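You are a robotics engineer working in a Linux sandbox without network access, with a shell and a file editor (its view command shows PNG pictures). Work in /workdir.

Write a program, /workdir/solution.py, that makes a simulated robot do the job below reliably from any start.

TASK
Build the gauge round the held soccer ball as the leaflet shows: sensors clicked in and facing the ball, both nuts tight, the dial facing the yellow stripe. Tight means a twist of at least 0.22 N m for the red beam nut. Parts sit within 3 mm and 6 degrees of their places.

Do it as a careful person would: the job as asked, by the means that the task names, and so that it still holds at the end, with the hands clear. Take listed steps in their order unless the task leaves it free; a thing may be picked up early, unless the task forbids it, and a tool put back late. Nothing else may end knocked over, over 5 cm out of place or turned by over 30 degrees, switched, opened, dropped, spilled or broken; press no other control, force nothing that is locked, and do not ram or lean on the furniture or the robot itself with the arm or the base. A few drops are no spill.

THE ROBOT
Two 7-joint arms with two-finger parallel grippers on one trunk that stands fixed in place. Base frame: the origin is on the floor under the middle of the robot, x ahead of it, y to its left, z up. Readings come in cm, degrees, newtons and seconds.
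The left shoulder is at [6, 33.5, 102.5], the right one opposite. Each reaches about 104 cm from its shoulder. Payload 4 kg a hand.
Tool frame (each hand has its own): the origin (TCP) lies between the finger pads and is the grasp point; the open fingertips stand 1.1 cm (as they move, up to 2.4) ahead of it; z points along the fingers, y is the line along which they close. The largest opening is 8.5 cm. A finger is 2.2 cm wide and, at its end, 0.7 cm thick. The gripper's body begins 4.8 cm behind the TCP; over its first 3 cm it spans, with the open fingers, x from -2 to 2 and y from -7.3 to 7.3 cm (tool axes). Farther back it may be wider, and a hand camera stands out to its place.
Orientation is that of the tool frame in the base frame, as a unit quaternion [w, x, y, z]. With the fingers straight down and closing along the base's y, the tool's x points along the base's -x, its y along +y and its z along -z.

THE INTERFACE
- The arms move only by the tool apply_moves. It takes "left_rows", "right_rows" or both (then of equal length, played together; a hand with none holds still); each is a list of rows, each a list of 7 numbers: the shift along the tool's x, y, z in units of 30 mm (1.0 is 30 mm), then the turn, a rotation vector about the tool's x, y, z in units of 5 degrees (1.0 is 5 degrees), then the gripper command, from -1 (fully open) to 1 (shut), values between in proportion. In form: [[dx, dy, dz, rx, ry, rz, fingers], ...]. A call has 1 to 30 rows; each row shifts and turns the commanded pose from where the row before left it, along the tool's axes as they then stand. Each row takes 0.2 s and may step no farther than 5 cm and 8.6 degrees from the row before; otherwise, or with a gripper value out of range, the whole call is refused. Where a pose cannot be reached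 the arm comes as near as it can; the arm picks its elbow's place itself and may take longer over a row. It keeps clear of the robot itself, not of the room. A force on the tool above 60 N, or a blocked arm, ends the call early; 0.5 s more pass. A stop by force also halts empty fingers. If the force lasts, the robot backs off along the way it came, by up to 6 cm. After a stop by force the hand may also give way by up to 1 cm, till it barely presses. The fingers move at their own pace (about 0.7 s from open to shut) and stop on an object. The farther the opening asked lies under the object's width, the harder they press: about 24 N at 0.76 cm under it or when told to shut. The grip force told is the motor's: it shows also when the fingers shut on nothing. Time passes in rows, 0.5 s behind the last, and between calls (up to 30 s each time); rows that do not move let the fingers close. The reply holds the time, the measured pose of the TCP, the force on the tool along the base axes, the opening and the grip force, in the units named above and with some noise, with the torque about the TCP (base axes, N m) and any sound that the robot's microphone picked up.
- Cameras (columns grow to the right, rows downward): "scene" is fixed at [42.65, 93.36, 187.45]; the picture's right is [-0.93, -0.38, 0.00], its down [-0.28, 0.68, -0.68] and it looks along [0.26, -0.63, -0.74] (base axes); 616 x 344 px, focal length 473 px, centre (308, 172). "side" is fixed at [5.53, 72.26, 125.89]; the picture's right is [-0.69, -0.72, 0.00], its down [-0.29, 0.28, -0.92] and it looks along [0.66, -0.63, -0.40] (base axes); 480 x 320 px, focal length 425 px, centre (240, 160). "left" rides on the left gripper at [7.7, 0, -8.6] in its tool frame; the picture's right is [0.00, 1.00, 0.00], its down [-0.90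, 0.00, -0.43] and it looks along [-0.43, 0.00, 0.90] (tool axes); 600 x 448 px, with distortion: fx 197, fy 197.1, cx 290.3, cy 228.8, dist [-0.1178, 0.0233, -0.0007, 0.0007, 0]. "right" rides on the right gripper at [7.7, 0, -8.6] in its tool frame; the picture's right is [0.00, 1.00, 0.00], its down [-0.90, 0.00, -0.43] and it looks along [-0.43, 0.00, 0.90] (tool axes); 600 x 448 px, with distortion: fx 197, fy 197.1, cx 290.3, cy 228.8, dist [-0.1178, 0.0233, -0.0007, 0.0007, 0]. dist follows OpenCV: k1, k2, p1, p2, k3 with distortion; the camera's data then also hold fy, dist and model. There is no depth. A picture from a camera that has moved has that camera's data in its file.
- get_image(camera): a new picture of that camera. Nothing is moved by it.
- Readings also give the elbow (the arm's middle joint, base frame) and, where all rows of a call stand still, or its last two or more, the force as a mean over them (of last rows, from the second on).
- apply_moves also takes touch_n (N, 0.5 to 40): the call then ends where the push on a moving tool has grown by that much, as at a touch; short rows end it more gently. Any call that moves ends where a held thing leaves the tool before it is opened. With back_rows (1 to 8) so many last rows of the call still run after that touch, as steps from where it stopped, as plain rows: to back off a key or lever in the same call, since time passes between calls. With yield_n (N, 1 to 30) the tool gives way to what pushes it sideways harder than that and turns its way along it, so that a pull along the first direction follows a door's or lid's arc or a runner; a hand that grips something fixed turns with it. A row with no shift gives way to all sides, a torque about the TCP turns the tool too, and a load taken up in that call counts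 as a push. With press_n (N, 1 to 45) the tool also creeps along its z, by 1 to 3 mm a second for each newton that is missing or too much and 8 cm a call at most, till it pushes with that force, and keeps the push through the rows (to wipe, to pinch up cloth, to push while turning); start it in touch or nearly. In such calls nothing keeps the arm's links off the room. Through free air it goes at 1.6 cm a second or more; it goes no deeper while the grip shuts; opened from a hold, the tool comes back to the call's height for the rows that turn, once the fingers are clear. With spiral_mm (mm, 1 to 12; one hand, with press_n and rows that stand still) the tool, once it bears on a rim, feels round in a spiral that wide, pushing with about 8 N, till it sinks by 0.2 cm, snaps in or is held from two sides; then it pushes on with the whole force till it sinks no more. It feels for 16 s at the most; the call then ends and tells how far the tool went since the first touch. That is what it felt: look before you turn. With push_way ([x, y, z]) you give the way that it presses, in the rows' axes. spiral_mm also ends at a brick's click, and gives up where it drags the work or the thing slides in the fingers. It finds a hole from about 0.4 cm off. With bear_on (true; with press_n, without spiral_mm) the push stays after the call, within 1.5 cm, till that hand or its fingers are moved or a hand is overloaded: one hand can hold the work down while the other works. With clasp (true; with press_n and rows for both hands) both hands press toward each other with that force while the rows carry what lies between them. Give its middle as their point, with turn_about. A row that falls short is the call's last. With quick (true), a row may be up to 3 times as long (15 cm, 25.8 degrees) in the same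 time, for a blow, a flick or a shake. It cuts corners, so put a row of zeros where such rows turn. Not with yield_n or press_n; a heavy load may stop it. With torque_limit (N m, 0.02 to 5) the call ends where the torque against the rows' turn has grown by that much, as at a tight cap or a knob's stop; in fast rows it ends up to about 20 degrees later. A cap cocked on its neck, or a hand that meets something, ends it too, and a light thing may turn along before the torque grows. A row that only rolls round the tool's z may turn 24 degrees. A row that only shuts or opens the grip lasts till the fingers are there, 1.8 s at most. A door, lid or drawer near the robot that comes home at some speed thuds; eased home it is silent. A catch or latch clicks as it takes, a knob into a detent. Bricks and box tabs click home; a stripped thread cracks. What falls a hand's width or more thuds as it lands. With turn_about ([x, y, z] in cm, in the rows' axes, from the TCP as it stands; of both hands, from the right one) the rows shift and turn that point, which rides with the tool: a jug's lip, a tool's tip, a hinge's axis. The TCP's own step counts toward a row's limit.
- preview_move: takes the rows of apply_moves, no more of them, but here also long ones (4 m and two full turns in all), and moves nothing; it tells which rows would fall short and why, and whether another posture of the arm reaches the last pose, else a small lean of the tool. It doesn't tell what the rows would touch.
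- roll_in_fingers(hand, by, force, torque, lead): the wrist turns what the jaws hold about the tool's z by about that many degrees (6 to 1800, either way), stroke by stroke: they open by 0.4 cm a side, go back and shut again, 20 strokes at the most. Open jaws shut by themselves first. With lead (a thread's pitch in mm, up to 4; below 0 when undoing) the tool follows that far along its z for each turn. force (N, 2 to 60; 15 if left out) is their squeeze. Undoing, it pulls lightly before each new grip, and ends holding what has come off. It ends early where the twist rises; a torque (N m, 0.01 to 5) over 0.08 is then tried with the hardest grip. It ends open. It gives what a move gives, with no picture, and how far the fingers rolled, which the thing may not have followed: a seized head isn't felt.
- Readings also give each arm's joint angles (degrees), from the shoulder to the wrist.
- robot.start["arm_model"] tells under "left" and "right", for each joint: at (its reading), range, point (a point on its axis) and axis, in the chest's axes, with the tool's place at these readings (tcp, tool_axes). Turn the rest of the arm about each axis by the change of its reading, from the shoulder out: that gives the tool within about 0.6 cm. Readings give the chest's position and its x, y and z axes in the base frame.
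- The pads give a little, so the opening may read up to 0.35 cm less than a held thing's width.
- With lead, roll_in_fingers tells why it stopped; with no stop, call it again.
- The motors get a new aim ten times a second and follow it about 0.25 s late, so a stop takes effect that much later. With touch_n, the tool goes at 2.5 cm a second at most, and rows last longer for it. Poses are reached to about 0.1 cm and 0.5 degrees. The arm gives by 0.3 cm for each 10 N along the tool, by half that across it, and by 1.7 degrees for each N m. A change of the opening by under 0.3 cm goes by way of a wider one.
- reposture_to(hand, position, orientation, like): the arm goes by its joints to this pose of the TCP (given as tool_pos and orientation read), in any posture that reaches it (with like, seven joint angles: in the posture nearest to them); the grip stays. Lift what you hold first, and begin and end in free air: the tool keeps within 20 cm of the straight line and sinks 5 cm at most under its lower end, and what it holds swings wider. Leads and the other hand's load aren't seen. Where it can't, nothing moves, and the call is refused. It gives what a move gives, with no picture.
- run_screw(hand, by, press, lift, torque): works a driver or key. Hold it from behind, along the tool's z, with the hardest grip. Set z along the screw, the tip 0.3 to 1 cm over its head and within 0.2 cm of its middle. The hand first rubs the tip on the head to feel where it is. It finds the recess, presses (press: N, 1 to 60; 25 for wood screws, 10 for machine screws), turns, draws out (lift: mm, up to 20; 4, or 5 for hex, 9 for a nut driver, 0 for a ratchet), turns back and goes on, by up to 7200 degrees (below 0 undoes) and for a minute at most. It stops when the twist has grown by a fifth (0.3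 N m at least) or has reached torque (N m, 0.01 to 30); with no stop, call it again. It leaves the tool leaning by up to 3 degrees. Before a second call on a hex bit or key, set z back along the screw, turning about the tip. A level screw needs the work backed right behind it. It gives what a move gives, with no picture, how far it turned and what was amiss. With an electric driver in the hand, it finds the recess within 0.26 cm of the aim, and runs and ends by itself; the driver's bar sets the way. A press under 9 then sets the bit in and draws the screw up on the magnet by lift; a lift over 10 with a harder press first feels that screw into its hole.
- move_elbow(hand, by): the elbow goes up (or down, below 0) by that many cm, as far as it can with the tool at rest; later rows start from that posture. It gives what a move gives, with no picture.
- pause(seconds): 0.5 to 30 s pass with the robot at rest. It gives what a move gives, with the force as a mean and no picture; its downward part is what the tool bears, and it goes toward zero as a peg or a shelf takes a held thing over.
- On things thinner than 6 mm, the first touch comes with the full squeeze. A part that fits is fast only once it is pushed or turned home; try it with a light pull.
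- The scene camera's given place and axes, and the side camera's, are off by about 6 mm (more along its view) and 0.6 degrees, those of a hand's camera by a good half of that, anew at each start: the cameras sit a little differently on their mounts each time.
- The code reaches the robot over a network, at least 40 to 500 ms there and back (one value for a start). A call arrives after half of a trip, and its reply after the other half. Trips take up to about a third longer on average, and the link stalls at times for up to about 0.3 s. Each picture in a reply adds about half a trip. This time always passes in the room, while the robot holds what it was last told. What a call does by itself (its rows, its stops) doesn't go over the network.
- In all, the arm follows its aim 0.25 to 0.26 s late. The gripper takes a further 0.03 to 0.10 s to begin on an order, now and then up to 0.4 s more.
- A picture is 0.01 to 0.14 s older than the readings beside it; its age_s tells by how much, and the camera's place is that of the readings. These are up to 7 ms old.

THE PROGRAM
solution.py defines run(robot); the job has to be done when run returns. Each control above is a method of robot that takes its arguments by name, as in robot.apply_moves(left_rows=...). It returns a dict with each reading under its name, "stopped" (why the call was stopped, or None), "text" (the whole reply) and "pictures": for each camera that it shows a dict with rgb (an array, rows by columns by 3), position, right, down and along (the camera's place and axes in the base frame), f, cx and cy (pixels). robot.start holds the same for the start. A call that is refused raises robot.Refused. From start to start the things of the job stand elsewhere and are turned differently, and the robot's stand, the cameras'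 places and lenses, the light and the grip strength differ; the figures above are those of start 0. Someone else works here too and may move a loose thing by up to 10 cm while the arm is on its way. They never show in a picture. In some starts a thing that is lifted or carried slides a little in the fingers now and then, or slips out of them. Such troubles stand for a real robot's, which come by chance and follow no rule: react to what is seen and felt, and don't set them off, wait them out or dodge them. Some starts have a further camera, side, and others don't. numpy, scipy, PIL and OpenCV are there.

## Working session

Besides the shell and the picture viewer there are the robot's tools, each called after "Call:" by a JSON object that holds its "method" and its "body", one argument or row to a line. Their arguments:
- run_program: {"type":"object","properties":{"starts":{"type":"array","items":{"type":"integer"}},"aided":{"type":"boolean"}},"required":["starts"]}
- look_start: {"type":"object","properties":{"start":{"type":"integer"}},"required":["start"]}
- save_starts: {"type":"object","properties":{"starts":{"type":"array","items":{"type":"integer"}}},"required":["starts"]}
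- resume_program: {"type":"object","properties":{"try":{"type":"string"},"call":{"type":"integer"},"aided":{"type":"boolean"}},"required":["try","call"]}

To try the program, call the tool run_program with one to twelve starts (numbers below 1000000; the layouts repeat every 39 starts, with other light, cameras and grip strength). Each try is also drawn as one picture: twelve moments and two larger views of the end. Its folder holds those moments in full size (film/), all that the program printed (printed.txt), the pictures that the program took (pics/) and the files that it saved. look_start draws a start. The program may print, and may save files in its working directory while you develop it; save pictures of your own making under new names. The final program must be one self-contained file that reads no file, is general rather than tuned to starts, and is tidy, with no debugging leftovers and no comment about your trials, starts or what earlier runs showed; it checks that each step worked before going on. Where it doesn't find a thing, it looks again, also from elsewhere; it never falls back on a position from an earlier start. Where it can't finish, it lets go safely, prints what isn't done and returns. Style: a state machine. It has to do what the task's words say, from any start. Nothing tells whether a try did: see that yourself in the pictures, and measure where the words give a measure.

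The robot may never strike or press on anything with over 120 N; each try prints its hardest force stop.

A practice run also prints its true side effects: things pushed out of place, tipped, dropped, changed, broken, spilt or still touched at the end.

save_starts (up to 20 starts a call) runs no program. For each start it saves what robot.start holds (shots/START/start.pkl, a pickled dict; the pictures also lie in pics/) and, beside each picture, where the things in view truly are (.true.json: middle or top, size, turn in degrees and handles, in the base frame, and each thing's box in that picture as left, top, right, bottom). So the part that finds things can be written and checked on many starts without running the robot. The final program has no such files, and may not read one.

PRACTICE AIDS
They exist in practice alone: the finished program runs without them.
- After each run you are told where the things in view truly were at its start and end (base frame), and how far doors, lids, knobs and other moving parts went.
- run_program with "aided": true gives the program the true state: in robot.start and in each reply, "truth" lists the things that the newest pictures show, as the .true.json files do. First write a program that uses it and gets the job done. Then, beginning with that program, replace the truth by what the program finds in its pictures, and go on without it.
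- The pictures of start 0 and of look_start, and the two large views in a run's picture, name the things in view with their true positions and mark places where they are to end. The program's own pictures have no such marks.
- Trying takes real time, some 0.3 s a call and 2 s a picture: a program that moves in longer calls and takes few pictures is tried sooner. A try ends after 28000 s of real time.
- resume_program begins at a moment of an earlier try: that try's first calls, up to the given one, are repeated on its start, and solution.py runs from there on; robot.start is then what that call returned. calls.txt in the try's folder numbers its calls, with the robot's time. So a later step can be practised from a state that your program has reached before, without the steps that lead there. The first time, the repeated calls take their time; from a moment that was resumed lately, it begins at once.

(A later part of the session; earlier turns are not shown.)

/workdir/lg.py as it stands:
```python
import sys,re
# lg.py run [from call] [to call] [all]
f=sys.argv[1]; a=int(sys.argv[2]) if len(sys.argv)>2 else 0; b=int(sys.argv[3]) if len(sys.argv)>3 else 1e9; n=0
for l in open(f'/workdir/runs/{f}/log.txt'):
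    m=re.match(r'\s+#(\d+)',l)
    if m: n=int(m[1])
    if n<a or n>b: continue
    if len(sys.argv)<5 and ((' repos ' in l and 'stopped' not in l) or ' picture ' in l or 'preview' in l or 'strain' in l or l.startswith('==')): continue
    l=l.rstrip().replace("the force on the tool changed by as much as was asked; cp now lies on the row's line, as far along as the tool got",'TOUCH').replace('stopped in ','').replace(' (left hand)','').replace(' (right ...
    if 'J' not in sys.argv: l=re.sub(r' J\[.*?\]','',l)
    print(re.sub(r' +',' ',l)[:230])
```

```bash
cd /workdir; cat ed.py; sed -n 175,357p src/e_grips.py
```

```text
def sub(f,old,new,count=1):
    f='/workdir/'+f; s=open(f).read(); assert old in s,(f,old); open(f,'w').write(s.replace(old,new,count))
def cut(f,a,b,new):
    f='/workdir/'+f; s=open(f).read(); i=s.index(a); j=len(s) if b is None else s.index(b,i); open(f,'w').write(s[:i]+new+s[j:])
        self.rim, self.home, self.stroke, self.cramped = rim, home, stroke, cramped

    def but(self, **changes):
        return Site(**{**vars(self), **changes})


class Stance:
    """How one arm holds a part at a site, and how its hand comes and goes.

    The open hand moves between tool and back, the loaded one between tool and top.
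    """

    def __init__(self, site, part, grip, opening, way, cost):
        self.site, self.part, self.grip, self.opening, self.cost = site, part, grip, opening, cost
        self.tool = part @ grip
        self.back = shift(*way * STAND_OFF) @ self.tool
        self.lead = [shift(*offset) @ self.tool for offset in site.lead]
        self.top = self.lead[-1]
        self.postures = None

    def path(self, loaded):
        """The tool's poses here, when the hand comes loaded or empty."""
        turned = [self.part @ turn(z=-angle) @ self.grip for angle in range(15, self.site.stroke + 1, 15)]
        return along([*self.lead[::-1], self.tool, *turned, *turned[::-1], self.tool, self.back] if loaded
                     else [self.back, self.tool, *self.lead], 4)

    def settle(self, chain, loaded):
        """Finds the postures in which the arm can arrive, easiest first; tells whether there are any."""
        path = self.path(loaded)
        postures, strains = (value[0] for value in chain.rough_postures(path[:1]))
        fair = np.isfinite(strains)
        if fair.any():
            trail, worst = chain.trace(postures[fair], path, self.site.room, leaving=False)
            total = worst + strains[fair]
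            order = np.argsort(total)[:np.isfinite(total).sum()]
            if len(order):
                self.postures, self.last_postures, self.strain = trail[0, order], trail[-1, order], worst[order[0]]
        return self.postures is not None


def tight(gaps):
    return np.where(gaps > LEAST_GAP, 1.2 * ramp(gaps, 0.8, 0) ** 2 + 0.2 * ramp(gaps, ROOMY, 0), np.inf)


class Options:
    """The cost of each wanted grip of a part, for each of its like poses, at one site with one arm."""

    def __init__(self, kind, site, chain, wanted=True, grips=None):
        self.kind, self.site = kind, site
        self.grips, widths, self.grip_costs = grips or kind.grips
        self.parts = (site.poses[:, None] @ kind.alike).reshape(-1, 4, 4)
        self.costs = np.full((len(self.grips), len(self.parts)), np.inf, np.float32)
        self.exits = {}     # for each grip and pose, how far the fingers open and which way the hand draws back
        wanted = wanted & (np.arange(len(widths)) < (len(kind.narrow) if site.cramped else np.inf))
        for width in set(widths[wanted]):
            rows, columns = np.nonzero(np.outer(wanted & (widths == width), np.ones(len(self.parts), bool)))
            for first in range(0, len(rows), 3000):
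                self.rate(rows[first:first + 3000], columns[first:first + 3000], width, chain)
        self.costs = np.max([np.roll(self.costs, steps, 1) for steps in range(site.stroke // 15 + 1)], 0)

    def rate(self, rows, columns, width, chain):
        room, lead, leeway = self.site.room, self.site.lead, 0.4 * self.site.cramped
        tools, costs = self.parts[columns] @ self.grips[rows], np.zeros(len(rows))

        def keep(more):
            nonlocal rows, columns, tools, costs
            fair = np.isfinite(more)
            rows, columns, tools, costs = rows[fair], columns[fair], tools[fair], (costs + more)[fair]
            return fair

        lower_finger = tools[:, 2, 3] + fingertip(width) * tools[:, 2, 2] - (width / 2 + 0.7) * np.abs(tools[:, 2, 1])
        keep(np.where(lower_finger > BENCH_TOP, 0, np.inf))
        keep(0.5 * ramp(tools[:, 2, 0], 0, -0.5))      # the camera sees less from under the hand
        keep(self.site.stroke / 25 * np.hypot(*tools[:, :2, 2].T) ** 2)     # a leaning hand swings wide
        wrists = tools[:, :3, 3] - chain.hand * tools[:, :3, 2]
        reach = np.linalg.norm(wrists - chain.shoulder, axis=1)
        cramp = 1.5 * ramp(wrists[:, 0] - STAND_OFF * tools[:, 0, 2], 27, 17)       # the wrist comes near the trunk
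        keep(np.where((reach < chain.upper + chain.fore) & (wrists[:, 2] > BENCH_TOP), cramp, np.inf))
        for offset in (lead[-1], np.zeros(3)):
            keep(chain.rough_postures(shift(*offset) @ tools)[1].min(1, initial=np.inf) / 2)
        shut, gaps = gripper_balls(width), np.full(len(tools), ROOMY)
        for moved in along([np.eye(4)] + [shift(*offset) for offset in lead], 2.5):
            gaps = np.minimum(gaps, room.tool_gaps(moved @ tools, shut) + leeway)
            gaps = gaps[keep(np.where(gaps > LEAST_GAP, 0, np.inf))]
        best, openings, ways = np.full(len(tools), np.inf), np.zeros(len(tools)), np.zeros((len(tools), 3))
        for slack, upward in itertools.product(SLACKS, (0, 1, 8)):
            opening, way = min(width + 2 * slack, WIDEST), unit(upward * UP - tools[:, :3, 2])
            reach = np.linalg.norm(tools[:, :3, 3] - chain.hand * tools[:, :3, 2] + STAND_OFF * way - chain.shoulder, axis=1)
            penalty = 0.5 / (opening - width) + 0.03 * min(upward, 3) + ramp(reach - chain.upper - chain.fore, -5, 0)
            trying = np.flatnonzero(best > tight(gaps) + penalty)
            least = gaps[trying]
            for distance in (0, 1.2, 2.5, 4, 6, STAND_OFF):
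                moved = tools[trying]
                moved[:, :3, 3] += distance * way[trying]
                least = np.minimum(least, room.tool_gaps(moved, gripper_balls(opening)) + leeway)
                better = tight(least) + penalty[trying] < best[trying]
                trying, least = trying[better], least[better]
            best[trying], openings[trying], ways[trying] = tight(least) + penalty[trying], opening, way[trying]
        self.costs[rows, columns] = costs + best
        self.exits.update(zip(zip(rows, columns), zip(openings, ways)))

    @property
    def least(self):
        return self.costs.min(1)

    def cheapest_grips(self, count):
        """The cheapest grips, at most two for each way of pointing the tool."""
        totals, wanted = self.grip_costs + self.least, np.zeros(len(self.grips), bool)
        for row in np.argsort(totals)[:np.isfinite(totals).sum()]:
            same = np.abs(self.grips[wanted, :3, :3] - self.grips[row, :3, :3]).max((1, 2)) < 0.01
            wanted[row] = same.sum() < 2 and wanted.sum() < count
        return wanted

    def by_pose(self):
        """For each of the site's poses, the cost of each grip there."""
        return self.costs.reshape(len(self.grips), len(self.site.poses), -1).min(2).T

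    def stances(self, row, most=3):
        for column in np.argsort(self.costs[row])[:most]:
            if np.isfinite(self.costs[row, column]):
                yield Stance(self.site, self.parts[column], self.grips[row], *self.exits[row, column],
                             float(self.costs[row, column]))


class Move:
    """One arm takes a part with one grip from one stance to another. In a loose grip the part may turn as the fingers close."""

    def __init__(self, arm, part, width, take, leave, cost, loose):
        self.arm, self.part, self.width, self.take, self.leave, self.cost = arm, part, width, take, leave, cost
        self.loose = loose
        self.rows = self.postures = self.strain = None

    @property
    def path(self):
        return [*self.take.path(False), *self.rows, *self.leave.path(True)]

    def resembles(self, other):
        distance, angle = apart(self.take.tool, other.take.tool)
        return self.arm is other.arm and distance < 1 and angle < 8

    def price(self):
        """Finds the way between the stances and the postures to begin in, and adds the way's risk to the cost."""
        take, leave = self.take, self.leave
        balls = loaded_balls(self.width, self.part.kind, inverse(take.grip))
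        for rows, strains in ways(self.arm.chain, take.site.room, balls, take.top, leave.top,
                                  take.last_postures, leave.path(True), loaded=True):
            strains = strains + 0.02 * np.arange(len(strains))
            if strains.min() < max(take.strain, leave.strain) + 1.0:
                order = np.argsort(strains)[:(strains < strains.min() + 0.5).sum()]
                self.rows, self.postures, self.strain = rows, take.postures[order], strains.min()
                return self.cost + 0.3 * drop_risk(rows[:, :3, 3], take.site.room.balls[0]).sum()
        return np.inf


def best_of(moves, rivals, tries=10):
    """Of the cheapest few moves for which there is a way, the one with the lowest price; None if there is none."""
    moves = sorted(moves, key=lambda move: move.cost)[:tries]
    passable = itertools.islice((move for move in moves if move.price < np.inf), rivals)
    return min(passable, key=lambda move: move.price, default=None)


def loaded_balls(opening, kind, held):
    """The hand and the part in it as balls in tool axes."""
    return np.r_[gripper_balls(round(opening, 1)), np.c_[carry(held, kind.balls[:, :3]), kind.balls[:, 3]]]


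def moves_between(arm, part, source, target, tries=14):
    """The cheapest moves between the Options at two sites."""
    grips, widths, grip_costs = source.kind.grips
    totals, moves = grip_costs + source.least + target.least, []
    for _ in range(tries):
        row = totals.argmin()
        if not np.isfinite(totals[row]) or len({id(move.take) for move in moves}) >= 4:
            break
        totals[np.abs(grips[:, :3, :3] - grips[row, :3, :3]).max((1, 2)) < 0.01] = np.inf
        takes = [stance for stance in source.stances(row) if stance.settle(arm.chain, False)]
        leaves = [stance for stance in target.stances(row) if takes and stance.settle(arm.chain, True)]
        for take, leave in itertools.product(takes, leaves):
            turning = apart(take.top, leave.top)[1]
            cost = grip_costs[row] + take.cost + leave.cost + (take.strain + leave.strain) / 2 + turning / 200
            moves.append(Move(arm, part, widths[row], take, leave, cost, source.kind is not part.kind))
    return moves
```

```bash
cd /workdir; cat src/d_motion.py; python3 lg.py 025_start27 478 560 all | cut -c1-170 | head -120
```

```text
# --------------------------------------------------------------------------- keeping clear

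BENCH_TOP = 74.0
BENCH_FRONT, BENCH_BACK, BENCH_RIGHT, BENCH_LEFT = 51.0, 96.0, -70.0, 50.0
BENCH = box(BENCH_FRONT, 130, BENCH_RIGHT, 150, 0, BENCH_TOP)
WALL = box(-50, 130, BENCH_RIGHT - 30, BENCH_RIGHT, 0, 250)
NEXT_TABLE = box(BENCH_FRONT, 130, BENCH_LEFT + 3, 150, BENCH_TOP, BENCH_TOP + 6)      # with the things on it
LEAFLET = shift(105.5, 25, 86) @ turn(y=30), np.array([1.5, 22, 16]), False
TRUNK = box(-20, 16, -45, 45, 0, 92)
FURNITURE = [BENCH, WALL, NEXT_TABLE, LEAFLET, TRUNK]
ROOMY = 3.0     # gaps are told up to this size


class Room:
    """Everything that a moving arm has to keep clear of: boxes, cylinders and balls, the soccer ball first."""

    def __init__(self, boxes, balls):
        self.solids = [Solids([solid]) for solid in boxes]
        self.bounds = np.array([(pose[:3, 3], np.abs(pose[:3, :3]) @ half) for pose, half, _ in boxes])
        self.balls = np.reshape(balls, (-1, 4))

    def gaps(self, middles, radii):
        """For each set of balls, given as (sets, balls, 3), the smallest gap to anything."""
        points = middles.reshape(-1, 3)
        sizes = np.broadcast_to(radii, middles.shape[:2]).ravel()
        gaps = np.full(len(points), ROOMY)
        if not len(points):
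            return gaps
        columns, span = np.ascontiguousarray(points.T), sizes + ROOMY
        low, high = (columns - span).min(1), (columns + span).max(1)

        def near(middle, half):
            if (middle + half < low).any() or (middle - half > high).any():
                return ()
            close = np.flatnonzero(np.abs(columns[1] - middle[1]) < half[1] + span)
            for axis in (2, 0):
                close = close[np.abs(columns[axis, close] - middle[axis]) < half[axis] + span[close]]
            return close

        for solid, (middle, half) in zip(self.solids, self.bounds):
            close = near(middle, half)
            if len(close):
                gaps[close] = np.minimum(gaps[close], solid.distances(points[close])[0] - sizes[close])
        for ball in self.balls:
            close = near(ball[:3], np.full(3, ball[3]))
            if len(close):
                distances = np.linalg.norm(points[close] - ball[:3], axis=1)
                gaps[close] = np.minimum(gaps[close], distances - ball[3] - sizes[close])
        return gaps.reshape(middles.shape[:2]).min(1)

    def tool_gaps(self, tools, balls):
        return self.gaps(carry(tools, balls[:, :3]), balls[:, 3])


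# --------------------------------------------------------------------------- an arm's joints

LINK_RADIUS = 7.0
LEAST_PLAY = np.array([3, 3, 3, 10, 3, 3, 3])      # what a path leaves each joint before its stop
EASES = np.array([np.ones(7), [2, 1.5, 0.8, 0.9, 0.9, 0.65, 1]])     # two guesses at which joints the robot likes to move
SWIVELS = np.radians([0, -15, 15, -30, 30, -45, 45, -62, 62, -80, 80])


def cross_matrix(axis):
    return np.cross(np.eye(3), axis)


def zyz_angles(rotations, sign):
    return np.stack([np.arctan2(sign * rotations[..., 1, 2], sign * rotations[..., 0, 2]),
                     sign * np.arccos(np.clip(rotations[..., 2, 2], -1, 1)),
                     np.arctan2(sign * rotations[..., 2, 1], -sign * rotations[..., 2, 0])], -1)


class Chain:
    """One arm's kinematics. Postures are rows of seven joint angles."""

    def __init__(self, start, hand):
        model = start["arm_model"][hand]
        chest, tool = shift(*start["chest position"]), shift(*model["tcp"])
        chest[:3, :3], tool[:3, :3] = np.transpose(start["chest axes"]), np.transpose(model["tool_axes"])
        self.given, self.limits = np.array(model["at"]), np.array(model["range"])
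        self.points = carry(chest, np.array(model["point"]))
        self.axes = unit(np.array(model["axis"]) @ chest[:3, :3].T)
        self.crosses = [cross_matrix(axis) for axis in self.axes]
        self.tool = chest @ tool
        tool, points, axes = (value[0] for value in self.forward(np.zeros((1, 7))))
        self.shoulder = np.r_[points[0, :2], points[1, 2]]
        self.upper, self.fore, self.hand = np.diff([points[1, 2], points[3, 2], points[5, 2], tool[2, 3]])
        self.signs, self.upright_tool = np.sign(axes[:, 1] + axes[:, 2]), np.round(tool[:3, :3])

    def forward(self, postures):
        """The tool's pose, and a point on each joint's axis and its direction."""
        angles = np.radians(postures - self.given)[..., None, None]
        pose = np.tile(np.eye(4), (len(postures), 1, 1))
        step, points, axes = pose.copy(), [], []
        for i, (point, axis, cross) in enumerate(zip(self.points, self.axes, self.crosses)):
            points.append(pose[:, :3, :3] @ point + pose[:, :3, 3])
            axes.append(pose[:, :3, :3] @ axis)
            step[:, :3, :3] = np.eye(3) + np.sin(angles[:, i]) * cross + (1 - np.cos(angles[:, i])) * (cross @ cross)
            step[:, :3, 3] = point - step[:, :3, :3] @ point
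            pose = pose @ step
        return pose @ self.tool, np.stack(points, 1), np.stack(axes, 1)

    def links(self, points):
        """Middles of balls along the upper arm and the forearm."""
        shoulder, elbow, wrist = points[:, 1:2], points[:, 3:4], points[:, 5:6]
        return np.concatenate([shoulder + (elbow - shoulder) * np.linspace(0.5, 1, 4)[:, None],
                               elbow + (wrist - elbow) * np.linspace(0.2, 1, 5)[:, None]], 1)

    def play(self, postures):
        """How far each joint is from its nearer stop."""
        return np.minimum(postures - self.limits[:, 0], self.limits[:, 1] - postures)

    def strain(self, postures, least_play=LEAST_PLAY):
        """How awkward postures are: near a joint's stop, or with the elbow or the wrist straight."""
        play = self.play(postures)
        strain = (ramp(play, 25, 0) ** 2).sum(-1) + ramp(postures[..., 3], 40, 10) ** 2
        strain += 0.3 * ramp(np.abs(postures[..., 5]), 25, 0)
        return np.where((play > least_play).all(-1), strain, np.inf)

    def rough_postures(self, tools):
        """For each tool pose, postures with the elbow swung to several sides, and their strain."""
        line = tools[:, :3, 3] - self.hand * tools[:, :3, 2] - self.shoulder
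        length = np.linalg.norm(line, axis=1)[:, None, None]
        way = unit(line)[:, None]
        bend = np.arccos(np.clip((length ** 2 - self.upper ** 2 - self.fore ** 2) / (2 * self.upper * self.fore), -1, 1))
        lift = np.arctan2(self.fore * np.sin(bend), self.upper + self.fore * np.cos(bend))
        up = unit(UP - way[..., 2:] * way)
        out = np.cos(SWIVELS)[:, None] * up + np.sin(SWIVELS)[:, None] * np.cross(up, way)
        hinge = np.cross(out, way)

        def link_axes(angle):
            along = np.cos(angle) * way + np.sin(angle) * out
            return np.stack([np.cross(hinge, along), hinge, along], -1)

        upper = link_axes(lift)
        wrist = np.swapaxes(link_axes(lift - bend), -1, -2) @ (tools[:, None, :3, :3] @ self.upright_tool.T)
        arm = np.concatenate([zyz_angles(upper, 1), np.broadcast_to(bend, hinge[..., :1].shape)], -1)
        postures = np.concatenate([np.concatenate([arm, zyz_angles(wrist, sign)], -1) for sign in (1, -1)], 1)
        postures = np.degrees(postures * self.signs)
        elbows = self.shoulder + self.upper * upper[..., 2]
        swung = 0.5 * SWIVELS ** 2 + 2 * ramp(elbows[..., 1], BENCH_RIGHT + 20, BENCH_RIGHT + 8)
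        return postures, self.strain(postures) + np.tile(swung, 2)

    def follow(self, postures, tool, rounds=3, ease=EASES[0]):
        """The postures after the least change that brings the tool to a pose, and whether it does."""
        for count in range(rounds + 1):
            now, points, axes = self.forward(postures)
            twist = np.cross(now[:, :3, :3], tool[..., :3, :3], axis=-2).sum(-1) / 2
            miss = np.c_[tool[..., :3, 3] - now[:, :3, 3], 30 * twist]
            if count == rounds:
                return postures, np.abs(miss).max(1) < 0.15
            slopes = np.concatenate([np.cross(axes, now[:, None, :3, 3] - points), 30 * axes], 2) * ease[..., None]
            pull = np.linalg.solve(np.swapaxes(slopes, 1, 2) @ slopes + 0.5 * np.eye(6), miss[..., None])
            postures = postures + np.clip(ease * np.degrees(slopes @ pull)[..., 0], -20, 20)

    def trace(self, postures, tools, room=None, leaving=True):
        """Follows a row of tool poses: the postures at each, and the worst strain on the way.

        Where the second guess at the joints' shares leads to quite another posture, that one counts as well.
        """
        count, postures = len(postures), np.tile(postures, (2, 1))
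        trail, worst, ease = [], np.zeros(2 * count), np.repeat(EASES, count, 0)
        least_play = np.minimum(self.play(postures) - 1, LEAST_PLAY)
        for tool in tools:
            postures, reached = self.follow(postures, tool, 3 if trail else 5, ease)
            strains = np.where(reached, self.strain(postures, least_play), np.inf)
            doubt = np.abs(postures[count:] - postures[:count]).max(1)
            strains[count:] = np.where(doubt > 45, strains[count:], 0) + 0.5 * ramp(doubt, 25, 70)
            worst = np.maximum(worst, strains)
            trail.append(postures)
            if not np.isfinite(worst[:count]).any():
                break
        trail = np.array(trail)
        if room is not None and np.isfinite(worst).any():
            worst += self.crowding(trail, room, leaving)
        return trail[:, :count], worst.reshape(2, -1).max(0)

    def crowding(self, trail, room, leaving):
        """How near the links come to things along trails of postures; an arm may always be leaving a tight place."""
        links = self.links(self.forward(trail.reshape(-1, 7))[1])
        gaps = room.gaps(links, LINK_RADIUS).reshape(len(trail), -1)
        to_wall = links[:, 3, 1].reshape(len(trail), -1) - BENCH_RIGHT      # the elbow may swing farther than thought
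        clear = (gaps > np.minimum(gaps[0] - 0.5, 0) * leaving) & (to_wall > (np.minimum(to_wall[0] - 1, 10) if leaving else 10))
        return np.where(clear, 0.5 * ramp(gaps, ROOMY, 0) + 2 * ramp(to_wall, 20, 10), np.inf).max(0)


def along(tools, spacing=3.0):
    """The poses of a path with corners at the given poses, filled in at even steps."""
    filled = [tools[0]]
    for a, b in zip(tools, tools[1:]):
        distance, angle = apart(a, b)
        count = max(1, math.ceil(max(distance, angle / 4) / spacing))
        filled += [between(a, b, (i + 1) / count) for i in range(count)]
    return np.array(filled)


def drop_risk(places, ball):
    """The rough chance that a load let go at these places ends off the bench or out of reach."""
    front, back = np.maximum(places[..., 0] - BENCH_FRONT, 0), np.maximum(BENCH_BACK + 4 - places[..., 0], 0)
    bounce = 0.5 + 0.5 * np.maximum(places[..., 2] - BENCH_TOP - 4, 0)
    x, y, z = np.moveaxis(places[..., :3] - ball[:3], -1, 0)
    over_ball = ramp(np.hypot(x, y), BALL_RADIUS + 3, BALL_RADIUS - 1) * ramp(z, -2, 2)
    behind_ball = ramp(x, 0, 8) * ramp(np.abs(y), BALL_RADIUS + 9, BALL_RADIUS + 1)
    return (0.7 * np.exp(-front / bounce) + 0.4 * np.exp(-back / bounce) + 0.06 * np.exp(-front / 12) + bounce / 200
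            + np.maximum(0.6 * over_ball, 0.5 * behind_ball))


CARES = (30, 20, 3)     # with a load, one after the other till the arm can follow the way


def fewer(balls, slack=0.9):
    """The largest balls, without those that stand out little from them."""
    kept = balls[:0]
    for ball in balls[np.argsort(-balls[:, 3])]:
        if (np.linalg.norm(kept[:, :3] - ball[:3], axis=1) + ball[3] > kept[:, 3] + slack + 0.8).all():
            kept = np.r_[kept, [ball]]
    return kept


class Way:
    """Paths of a tool between two poses, straight from corner to corner.

    A corner is a place, how far the turn has got and how far the tool dips on top of that; turns count as
    1 cm for each TURN_RATE degrees. The more care, the longer a way may be for keeping a load where it
    could drop without being lost.
    """

    TURN_RATE = 3.0

    def __init__(self, chain, room, balls, start, goal, care=0, long_turn=False):
        self.chain, self.room, self.balls, self.care = chain, room, balls, care
        self.poses = np.array([start, goal])
        spin = rotation_vector(inverse(start) @ goal)
        self.axis, angle = unit(spin), np.linalg.norm(spin) - 360 * long_turn
        self.ends = np.array([[*start[:3, 3], 0, 0], [*goal[:3, 3], angle / self.TURN_RATE, 0]])

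    def sample(self, corners, count):
        """For each set of corners: points at even steps, their tool poses and the path's length."""
        ends = np.broadcast_to(self.ends, (len(corners), 2, 5))
        corners = np.concatenate([ends[:, :1], corners, ends[:, 1:]], 1)
        legs = np.diff(corners, axis=1)
        lengths = np.linalg.norm(legs, axis=2) + 1e-6
        marks = lengths.sum(1)[:, None] * np.linspace(0, 1, count)
        done = np.clip((marks[:, :, None] - (lengths.cumsum(1) - lengths)[:, None]) / lengths[:, None], 0, 1)
        points = corners[:, :1] + done @ legs
        turns, dips = (Rotation.from_rotvec(np.outer(points[..., i], axis) * self.TURN_RATE, degrees=True).as_matrix()
                       for i, axis in ((3, self.axis), (4, [0, 1, 0])))
        tools = np.tile(np.eye(4), (len(turns), 1, 1))
        tools[:, :3, :3], tools[:, :3, 3] = dips @ self.poses[0, :3, :3] @ turns, points.reshape(-1, 5)[:, :3]
        return points, tools, lengths.sum(1)

    def shortfall(self, points, tools, balls, wanted):
        """The gaps on the way, and how far they fall under what is wanted; less is, near the ends."""
        gaps = self.room.tool_gaps(tools, balls).reshape(points.shape[:2])
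        away = np.linalg.norm(points[:, :, None] - self.ends, axis=3)
        least = (np.minimum(gaps[0, [0, -1]], wanted) - 0.15 + away * wanted / 14).min(2)
        return gaps, np.maximum(np.minimum(least, wanted) - gaps, 0)

    def costs(self, corners, balls):
        points, tools, lengths = self.sample(corners, 30)
        short = self.shortfall(points, tools, balls, ROOMY)[1]
        reach = np.linalg.norm(tools[:, :3, 3] - self.chain.hand * tools[:, :3, 2] - self.chain.shoulder, axis=1)
        longest = max(self.chain.upper + self.chain.fore - 4, reach[0], reach[29])
        shortest = 34 if self.care > CARES[-1] else 38
        short += (np.maximum(reach - longest, 0) + np.maximum(shortest - reach, 0)).reshape(short.shape) / 2
        risk = self.care * drop_risk(points, self.room.balls[0]) if self.care else 0
        return lengths * (1 + risk + 12 * short).mean(1) + 40 * short.max(1) ** 2 * (1 + 3 * bool(self.care))

    def low_corners(self, count):
        """Corners by chance, for ways that stay at the height of the lower end till they are near the higher one."""
        order = 1 if self.ends[0, 2] < self.ends[1, 2] else -1
        low, high = self.ends[::order]
        foot = np.r_[high[:2], low[2:]] + DICE.normal(0, [5, 7, 0, 0, 0], (count, 1, 5))
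        corners = low + np.array([[0.3], [0.75], [1], [1]]) * (foot - low)
        corners[:, :2] += DICE.normal([-7, 0, 0, 0, 3], [7, 3, 0, 0, 4], (count, 1, 5))
        corners[..., 2] += DICE.exponential(3, (count, 1))
        corners[:, 3, 2] = high[2]
        corners[..., 3] += np.sort(DICE.random((count, 4)) ** DICE.choice([0.3, 1, 3], (count, 1))) * (high - low)[3]
        return corners[:, ::order]

    def improved(self, corners, rounds, count=90):
        """Corners improved by trial, from coarse to fine, and their costs; the best come first."""
        balls, free = fewer(self.balls), np.array([1, 1, 1, 1, self.care > CARES[-1]])
        for size in np.geomspace(9, 1.5, rounds):
            costs = self.costs(corners, balls)
            best = corners[np.argsort(costs)[:10]]
            shape = count, *best.shape[1:]
            steps = DICE.normal(0, size, shape) * free * (DICE.random(shape) < 0.9 / shape[1])
            corners = np.concatenate([best, best[DICE.integers(10, size=count)] + steps])
        return best, np.sort(costs)[:10]

    def best_corners(self, count=270):
        """A few good sets of corners, the best first."""
        corners = np.linspace(*self.ends, 5)[None, 1:-1]
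        if not self.care and self.costs(corners, fewer(self.balls))[0] < 1.05 * np.linalg.norm(self.ends[1] - self.ends[0]) + 1:
            return [corners]
        shares = np.sort(DICE.random((count, 3, 5)) ** DICE.choice([0.3, 1, 3], (count, 1, 5)), 1)
        chances = self.ends[0] + shares * (self.ends[1] - self.ends[0])
        chances += DICE.normal([-7, 0, 5, 0, 0], [9, 5, 9, 0, 0], (count, 1, 5)) * DICE.random((count, 3, 1)) ** 0.3
        families = [self.improved(np.concatenate([corners, chances]), 12)]
        if self.care > CARES[-1]:
            families.append(self.improved(self.low_corners(count), 18))
        return [corners[None] for best, _ in sorted(families, key=lambda family: family[1][0]) for corners in best[:4]]

    def rows(self):
        """The tool's poses row by row, slower where things are near; None if no way is clear."""
        for corners in self.best_corners():
            length = self.sample(corners, 2)[2][0]
            points, tools, _ = self.sample(corners, 3 + int(length / 0.5))
            gaps, short = self.shortfall(points, tools, self.balls, 1.0)
            if not short.any():
                steps = np.abs(np.diff(points[0], axis=0))
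                steps = np.maximum(np.linalg.norm(steps[:, :3], axis=1), steps[:, 3:].sum(1) * self.TURN_RATE / 1.6)
                clock = np.cumsum(steps / np.clip(0.8 + gaps[0, 1:], 1, 2.6 if self.care else 3.8))
                return tools[1:][np.diff(np.floor(clock), append=np.inf) > 0]
        return None


def ways(chain, room, balls, start, goal, postures, onward=(), loaded=False):
    """Clear paths that an arm can follow from some of its postures, and then through onward.

    Gives each path's rows and the strain for each posture. The turn may go either way round.
    """
    for care, long_turn in itertools.product(CARES if loaded else [0], (False, True)[:1 + (apart(start, goal)[1] > 70)]):
        way = Way(chain, room, balls, start, goal, care, long_turn)
        straight = way.sample(way.ends[None, :1], 3 + int(np.linalg.norm(way.ends[1] - way.ends[0]) / 3))[1]
        if np.isfinite(chain.trace(postures, [*straight, *onward])[1]).any() or not long_turn:
            rows = way.rows()
            if rows is not None:
                yield rows, chain.trace(postures, [*rows, *onward], room)[1]
 #478 t1315.7 r apply3 p[ 71.49 -27.73 107.67] F[0.4 -0.4 0.9] T[0.01 0.04 0.03] w5.19/0.1
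== right nut/release n 478 cpu 357 mem 256
 #479 t1317.5 r apply1 p[ 71.47 -27.66 107.54] F[-0.04 -0.09 0.08] T[0.01 0.0 0.01] w5.19/0.1
 #480 t1319.2 r apply4 p[ 69.54 -31.03 114.48] F[-0.2 0.0 -0.1] T[0.03 0.02 0.05] w5.19/0.1
== right nut/inspect n 480 cpu 357 mem 256
 #481 picture right
 match inspect [-0.01 -0.03 0.03][0.1 0.3 0. ] sup 0.96 n 50 sc 0.76 ERR [-0.11 -0.13 0.02] tilt 0/0
== right nut/next_step n 481 cpu 357 mem 256
== right nut/next_step n 481 cpu 357 mem 256
== left nut/plan n 481 cpu 357 mem 256
plan True right 11.35 1.21 p[ 89.5 -37.9 76.5] yaw-4 pitch45 camup 5.20 -> p[ 71.7 6.4 107.6] yaw90 pitch60 camup 5.20
 route 60 risk 11.3 [[88 -38 80] [85 -39 81] [82 -39 82] [78 -40 83] [75 -40 84] [71 -41 85] [68 -41 86] [65 -36 86] [62 -29 85] [59 -22 84] [57 -15 83] [55 -7 83] [57 0 
== left nut/approach n 481 cpu 372 mem 256
 #482 t1335.4 r apply1 p[ 69.54 -31.05 114.61] F[-0.01 0.22 -0.04] T[0.01 0.0 0.0] w5.19/0.1
 strain inf 1.81
SETBACK the right arm finds no way to its next place
== left nut/recover n 482 cpu 378 mem 256
== left nut/look_round n 482 cpu 378 mem 256
== left nut/next_step n 482 cpu 378 mem 256
== left nut/plan n 482 cpu 378 mem 256
plan False right 14.12 0.15 p[ 89.7 -38.2 76.8] yaw16 pitch35 camup 5.20 -> p[ 61.3 -19.7 77.3] yaw45 pitch50 camup 5.20
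 route 18 risk 0.5 [[87 -38 80] [79 -38 81] [72 -38 81] [66 -34 82] [62 -28 82] [62 -22 80]]
== left nut/approach n 482 cpu 421 mem 256
 #483 t1366.5 r apply1 p[ 69.54 -31.05 114.61] F[0.36 0.12 -0.19] T[0.04 0.02 0.03] w5.19/0.1
 strain inf 0.75
 preview every row is in reach
 #485 t1369.7 r apply5 p[ 53.79 -30.09 110.8 ] F[0.7 -0.2 0.3] T[0.03 0.01 0.03] w5.19/0.1
 #486 t1372.9 r repos p[ 62.01 -45. 99.99] F[0.0 0.2 -0.3] T[0.03 0.01 0.0] w5.19/0.1
 swung off 1.71
 preview every row is in reach
 #488 t1375.8 r apply9 p[ 85.01 -39.47 83.27] F[-0.7 -0.6 0.5] T[-0.01 0.04 -0.02] w5.19/0.0
 #489 picture right
 match approach [-0.33 0.24 -0.18][ 7.1 -7.1 0.1] sup 0.84 n 48 sc 0.65 ERR [-0.04 0.09 -0.88] tilt 180/11
SETBACK it lies otherwise than planned for
== left nut/recover n 489 cpu 423 mem 256
== left nut/look_round n 489 cpu 423 mem 256
== left nut/next_step n 489 cpu 423 mem 256
== left nut/plan n 489 cpu 423 mem 256
plan False right 6.19 0.47 p[ 88.6 -37.7 76.5] yaw-0 pitch60 camup 5.30 -> p[67.4 22. 77.7] yaw60 pitch60 camup 5.30
 route 61 risk 4.1 [[88 -38 78] [82 -38 80] [75 -39 83] [68 -39 85] [65 -32 84] [61 -25 83] [58 -18 82] [54 -12 81] [55 -5 82] [59 1 83] [61 6 84] [62 8 84] [62 10 84] [6
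== left nut/approach n 489 cpu 457 mem 256
 #490 t1407.3 r apply1 p[ 84.98 -39.47 83.3 ] F[-0.05 -0.18 -0.09] T[0.03 0.02 0.03] w5.19/0.1
 strain inf 1.07
SETBACK the right arm finds no way to its next place
== left nut/recover n 490 cpu 461 mem 256
== left nut/look_round n 490 cpu 461 mem 256
== left nut/next_step n 490 cpu 461 mem 256
== left nut/plan n 490 cpu 461 mem 256
plan False right 7.10 0.42 p[ 89.3 -37.7 76.8] yaw-0 pitch30 camup 5.30 -> p[67.8 22.6 78. ] yaw60 pitch30 camup 5.30
 route 44 risk 4.6 [[88 -38 78] [83 -39 80] [76 -40 82] [69 -42 85] [64 -39 86] [61 -33 84] [58 -27 83] [56 -21 82] [54 -14 81] [55 -6 82] [56 1 83] [57 9 84] [60 14 84] 
== left nut/approach n 490 cpu 493 mem 256
 #491 t1438.4 r apply1 p[ 84.98 -39.46 83.3 ] F[0.0 -0.24 0.25] T[0.02 0.0 0.01] w5.19/0.0
 strain inf 1.02
 preview every row is in reach
 #493 t1440.9 r apply3 p[ 85.27 -39.33 91.45] F[-0.5 0.4 1.0] T[0.01 0.01 -0.01] w5.19/0.0
 #494 t1443.7 r repos p[ 72.08 -47.63 93.05] F[0.0 -0.1 0.2] T[0.01 0.03 -0.02] w5.19/0.1
 swung off 1.60
 #495 t1446.4 r repos p[ 61.97 -45.04 100.02] F[-0.2 0.0 0.3] T[-0.01 0.0 0.02] w5.19/0.0
 swung off 0.66
 preview every row is in reach
 #497 t1449.4 r apply9 p[ 85.45 -37.63 83.86] F[-0.4 0.5 -0.5] T[-0.02 0.02 -0.01] w5.19/0.1
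 #498 picture right
 match approach [ 0. -0.06 0.17][-0.3 -8.7 0.1] sup 0.94 n 49 sc 0.73 ERR [-0.04 0.03 -0.72] tilt 180/7
SETBACK it lies otherwise than planned for
== left nut/recover n 498 cpu 494 mem 256
 #499 t1454.3 r apply5 {touch_n: 10} p[ 81.34 -37.69 90.75] F[0.5 0.6 -0.2] T[-0.01 -0.04 0.0] w5.19/0.1
== left nut/look_round n 499 cpu 495 mem 256
== left nut/next_step n 499 cpu 495 mem 256
== left nut/plan n 499 cpu 495 mem 256
plan True right 12.12 0.36 p[ 88.8 -38.5 76.3] yaw31 pitch64 camup 5.20 -> p[ 71.7 6.6 107.7] yaw90 pitch60 camup 5.20
 route 47 risk 10.4 [[87 -38 80] [79 -37 81] [72 -37 82] [66 -34 82] [63 -27 82] [59 -20 81] [55 -14 81] [55 -6 82] [55 2 83] [57 6 88] [59 7 95] [62 9 102] [64 11 110] [
== left nut/approach n 499 cpu 506 mem 256
 #500 t1467.2 r apply1 p[ 81.34 -37.69 90.71] F[-0.25 -0.15 0.21] T[0.0 0.07 -0.04] w5.19/0.0
 strain inf 0.96
SETBACK the right arm finds no way to its next place
== left nut/recover n 500 cpu 512 mem 256
```

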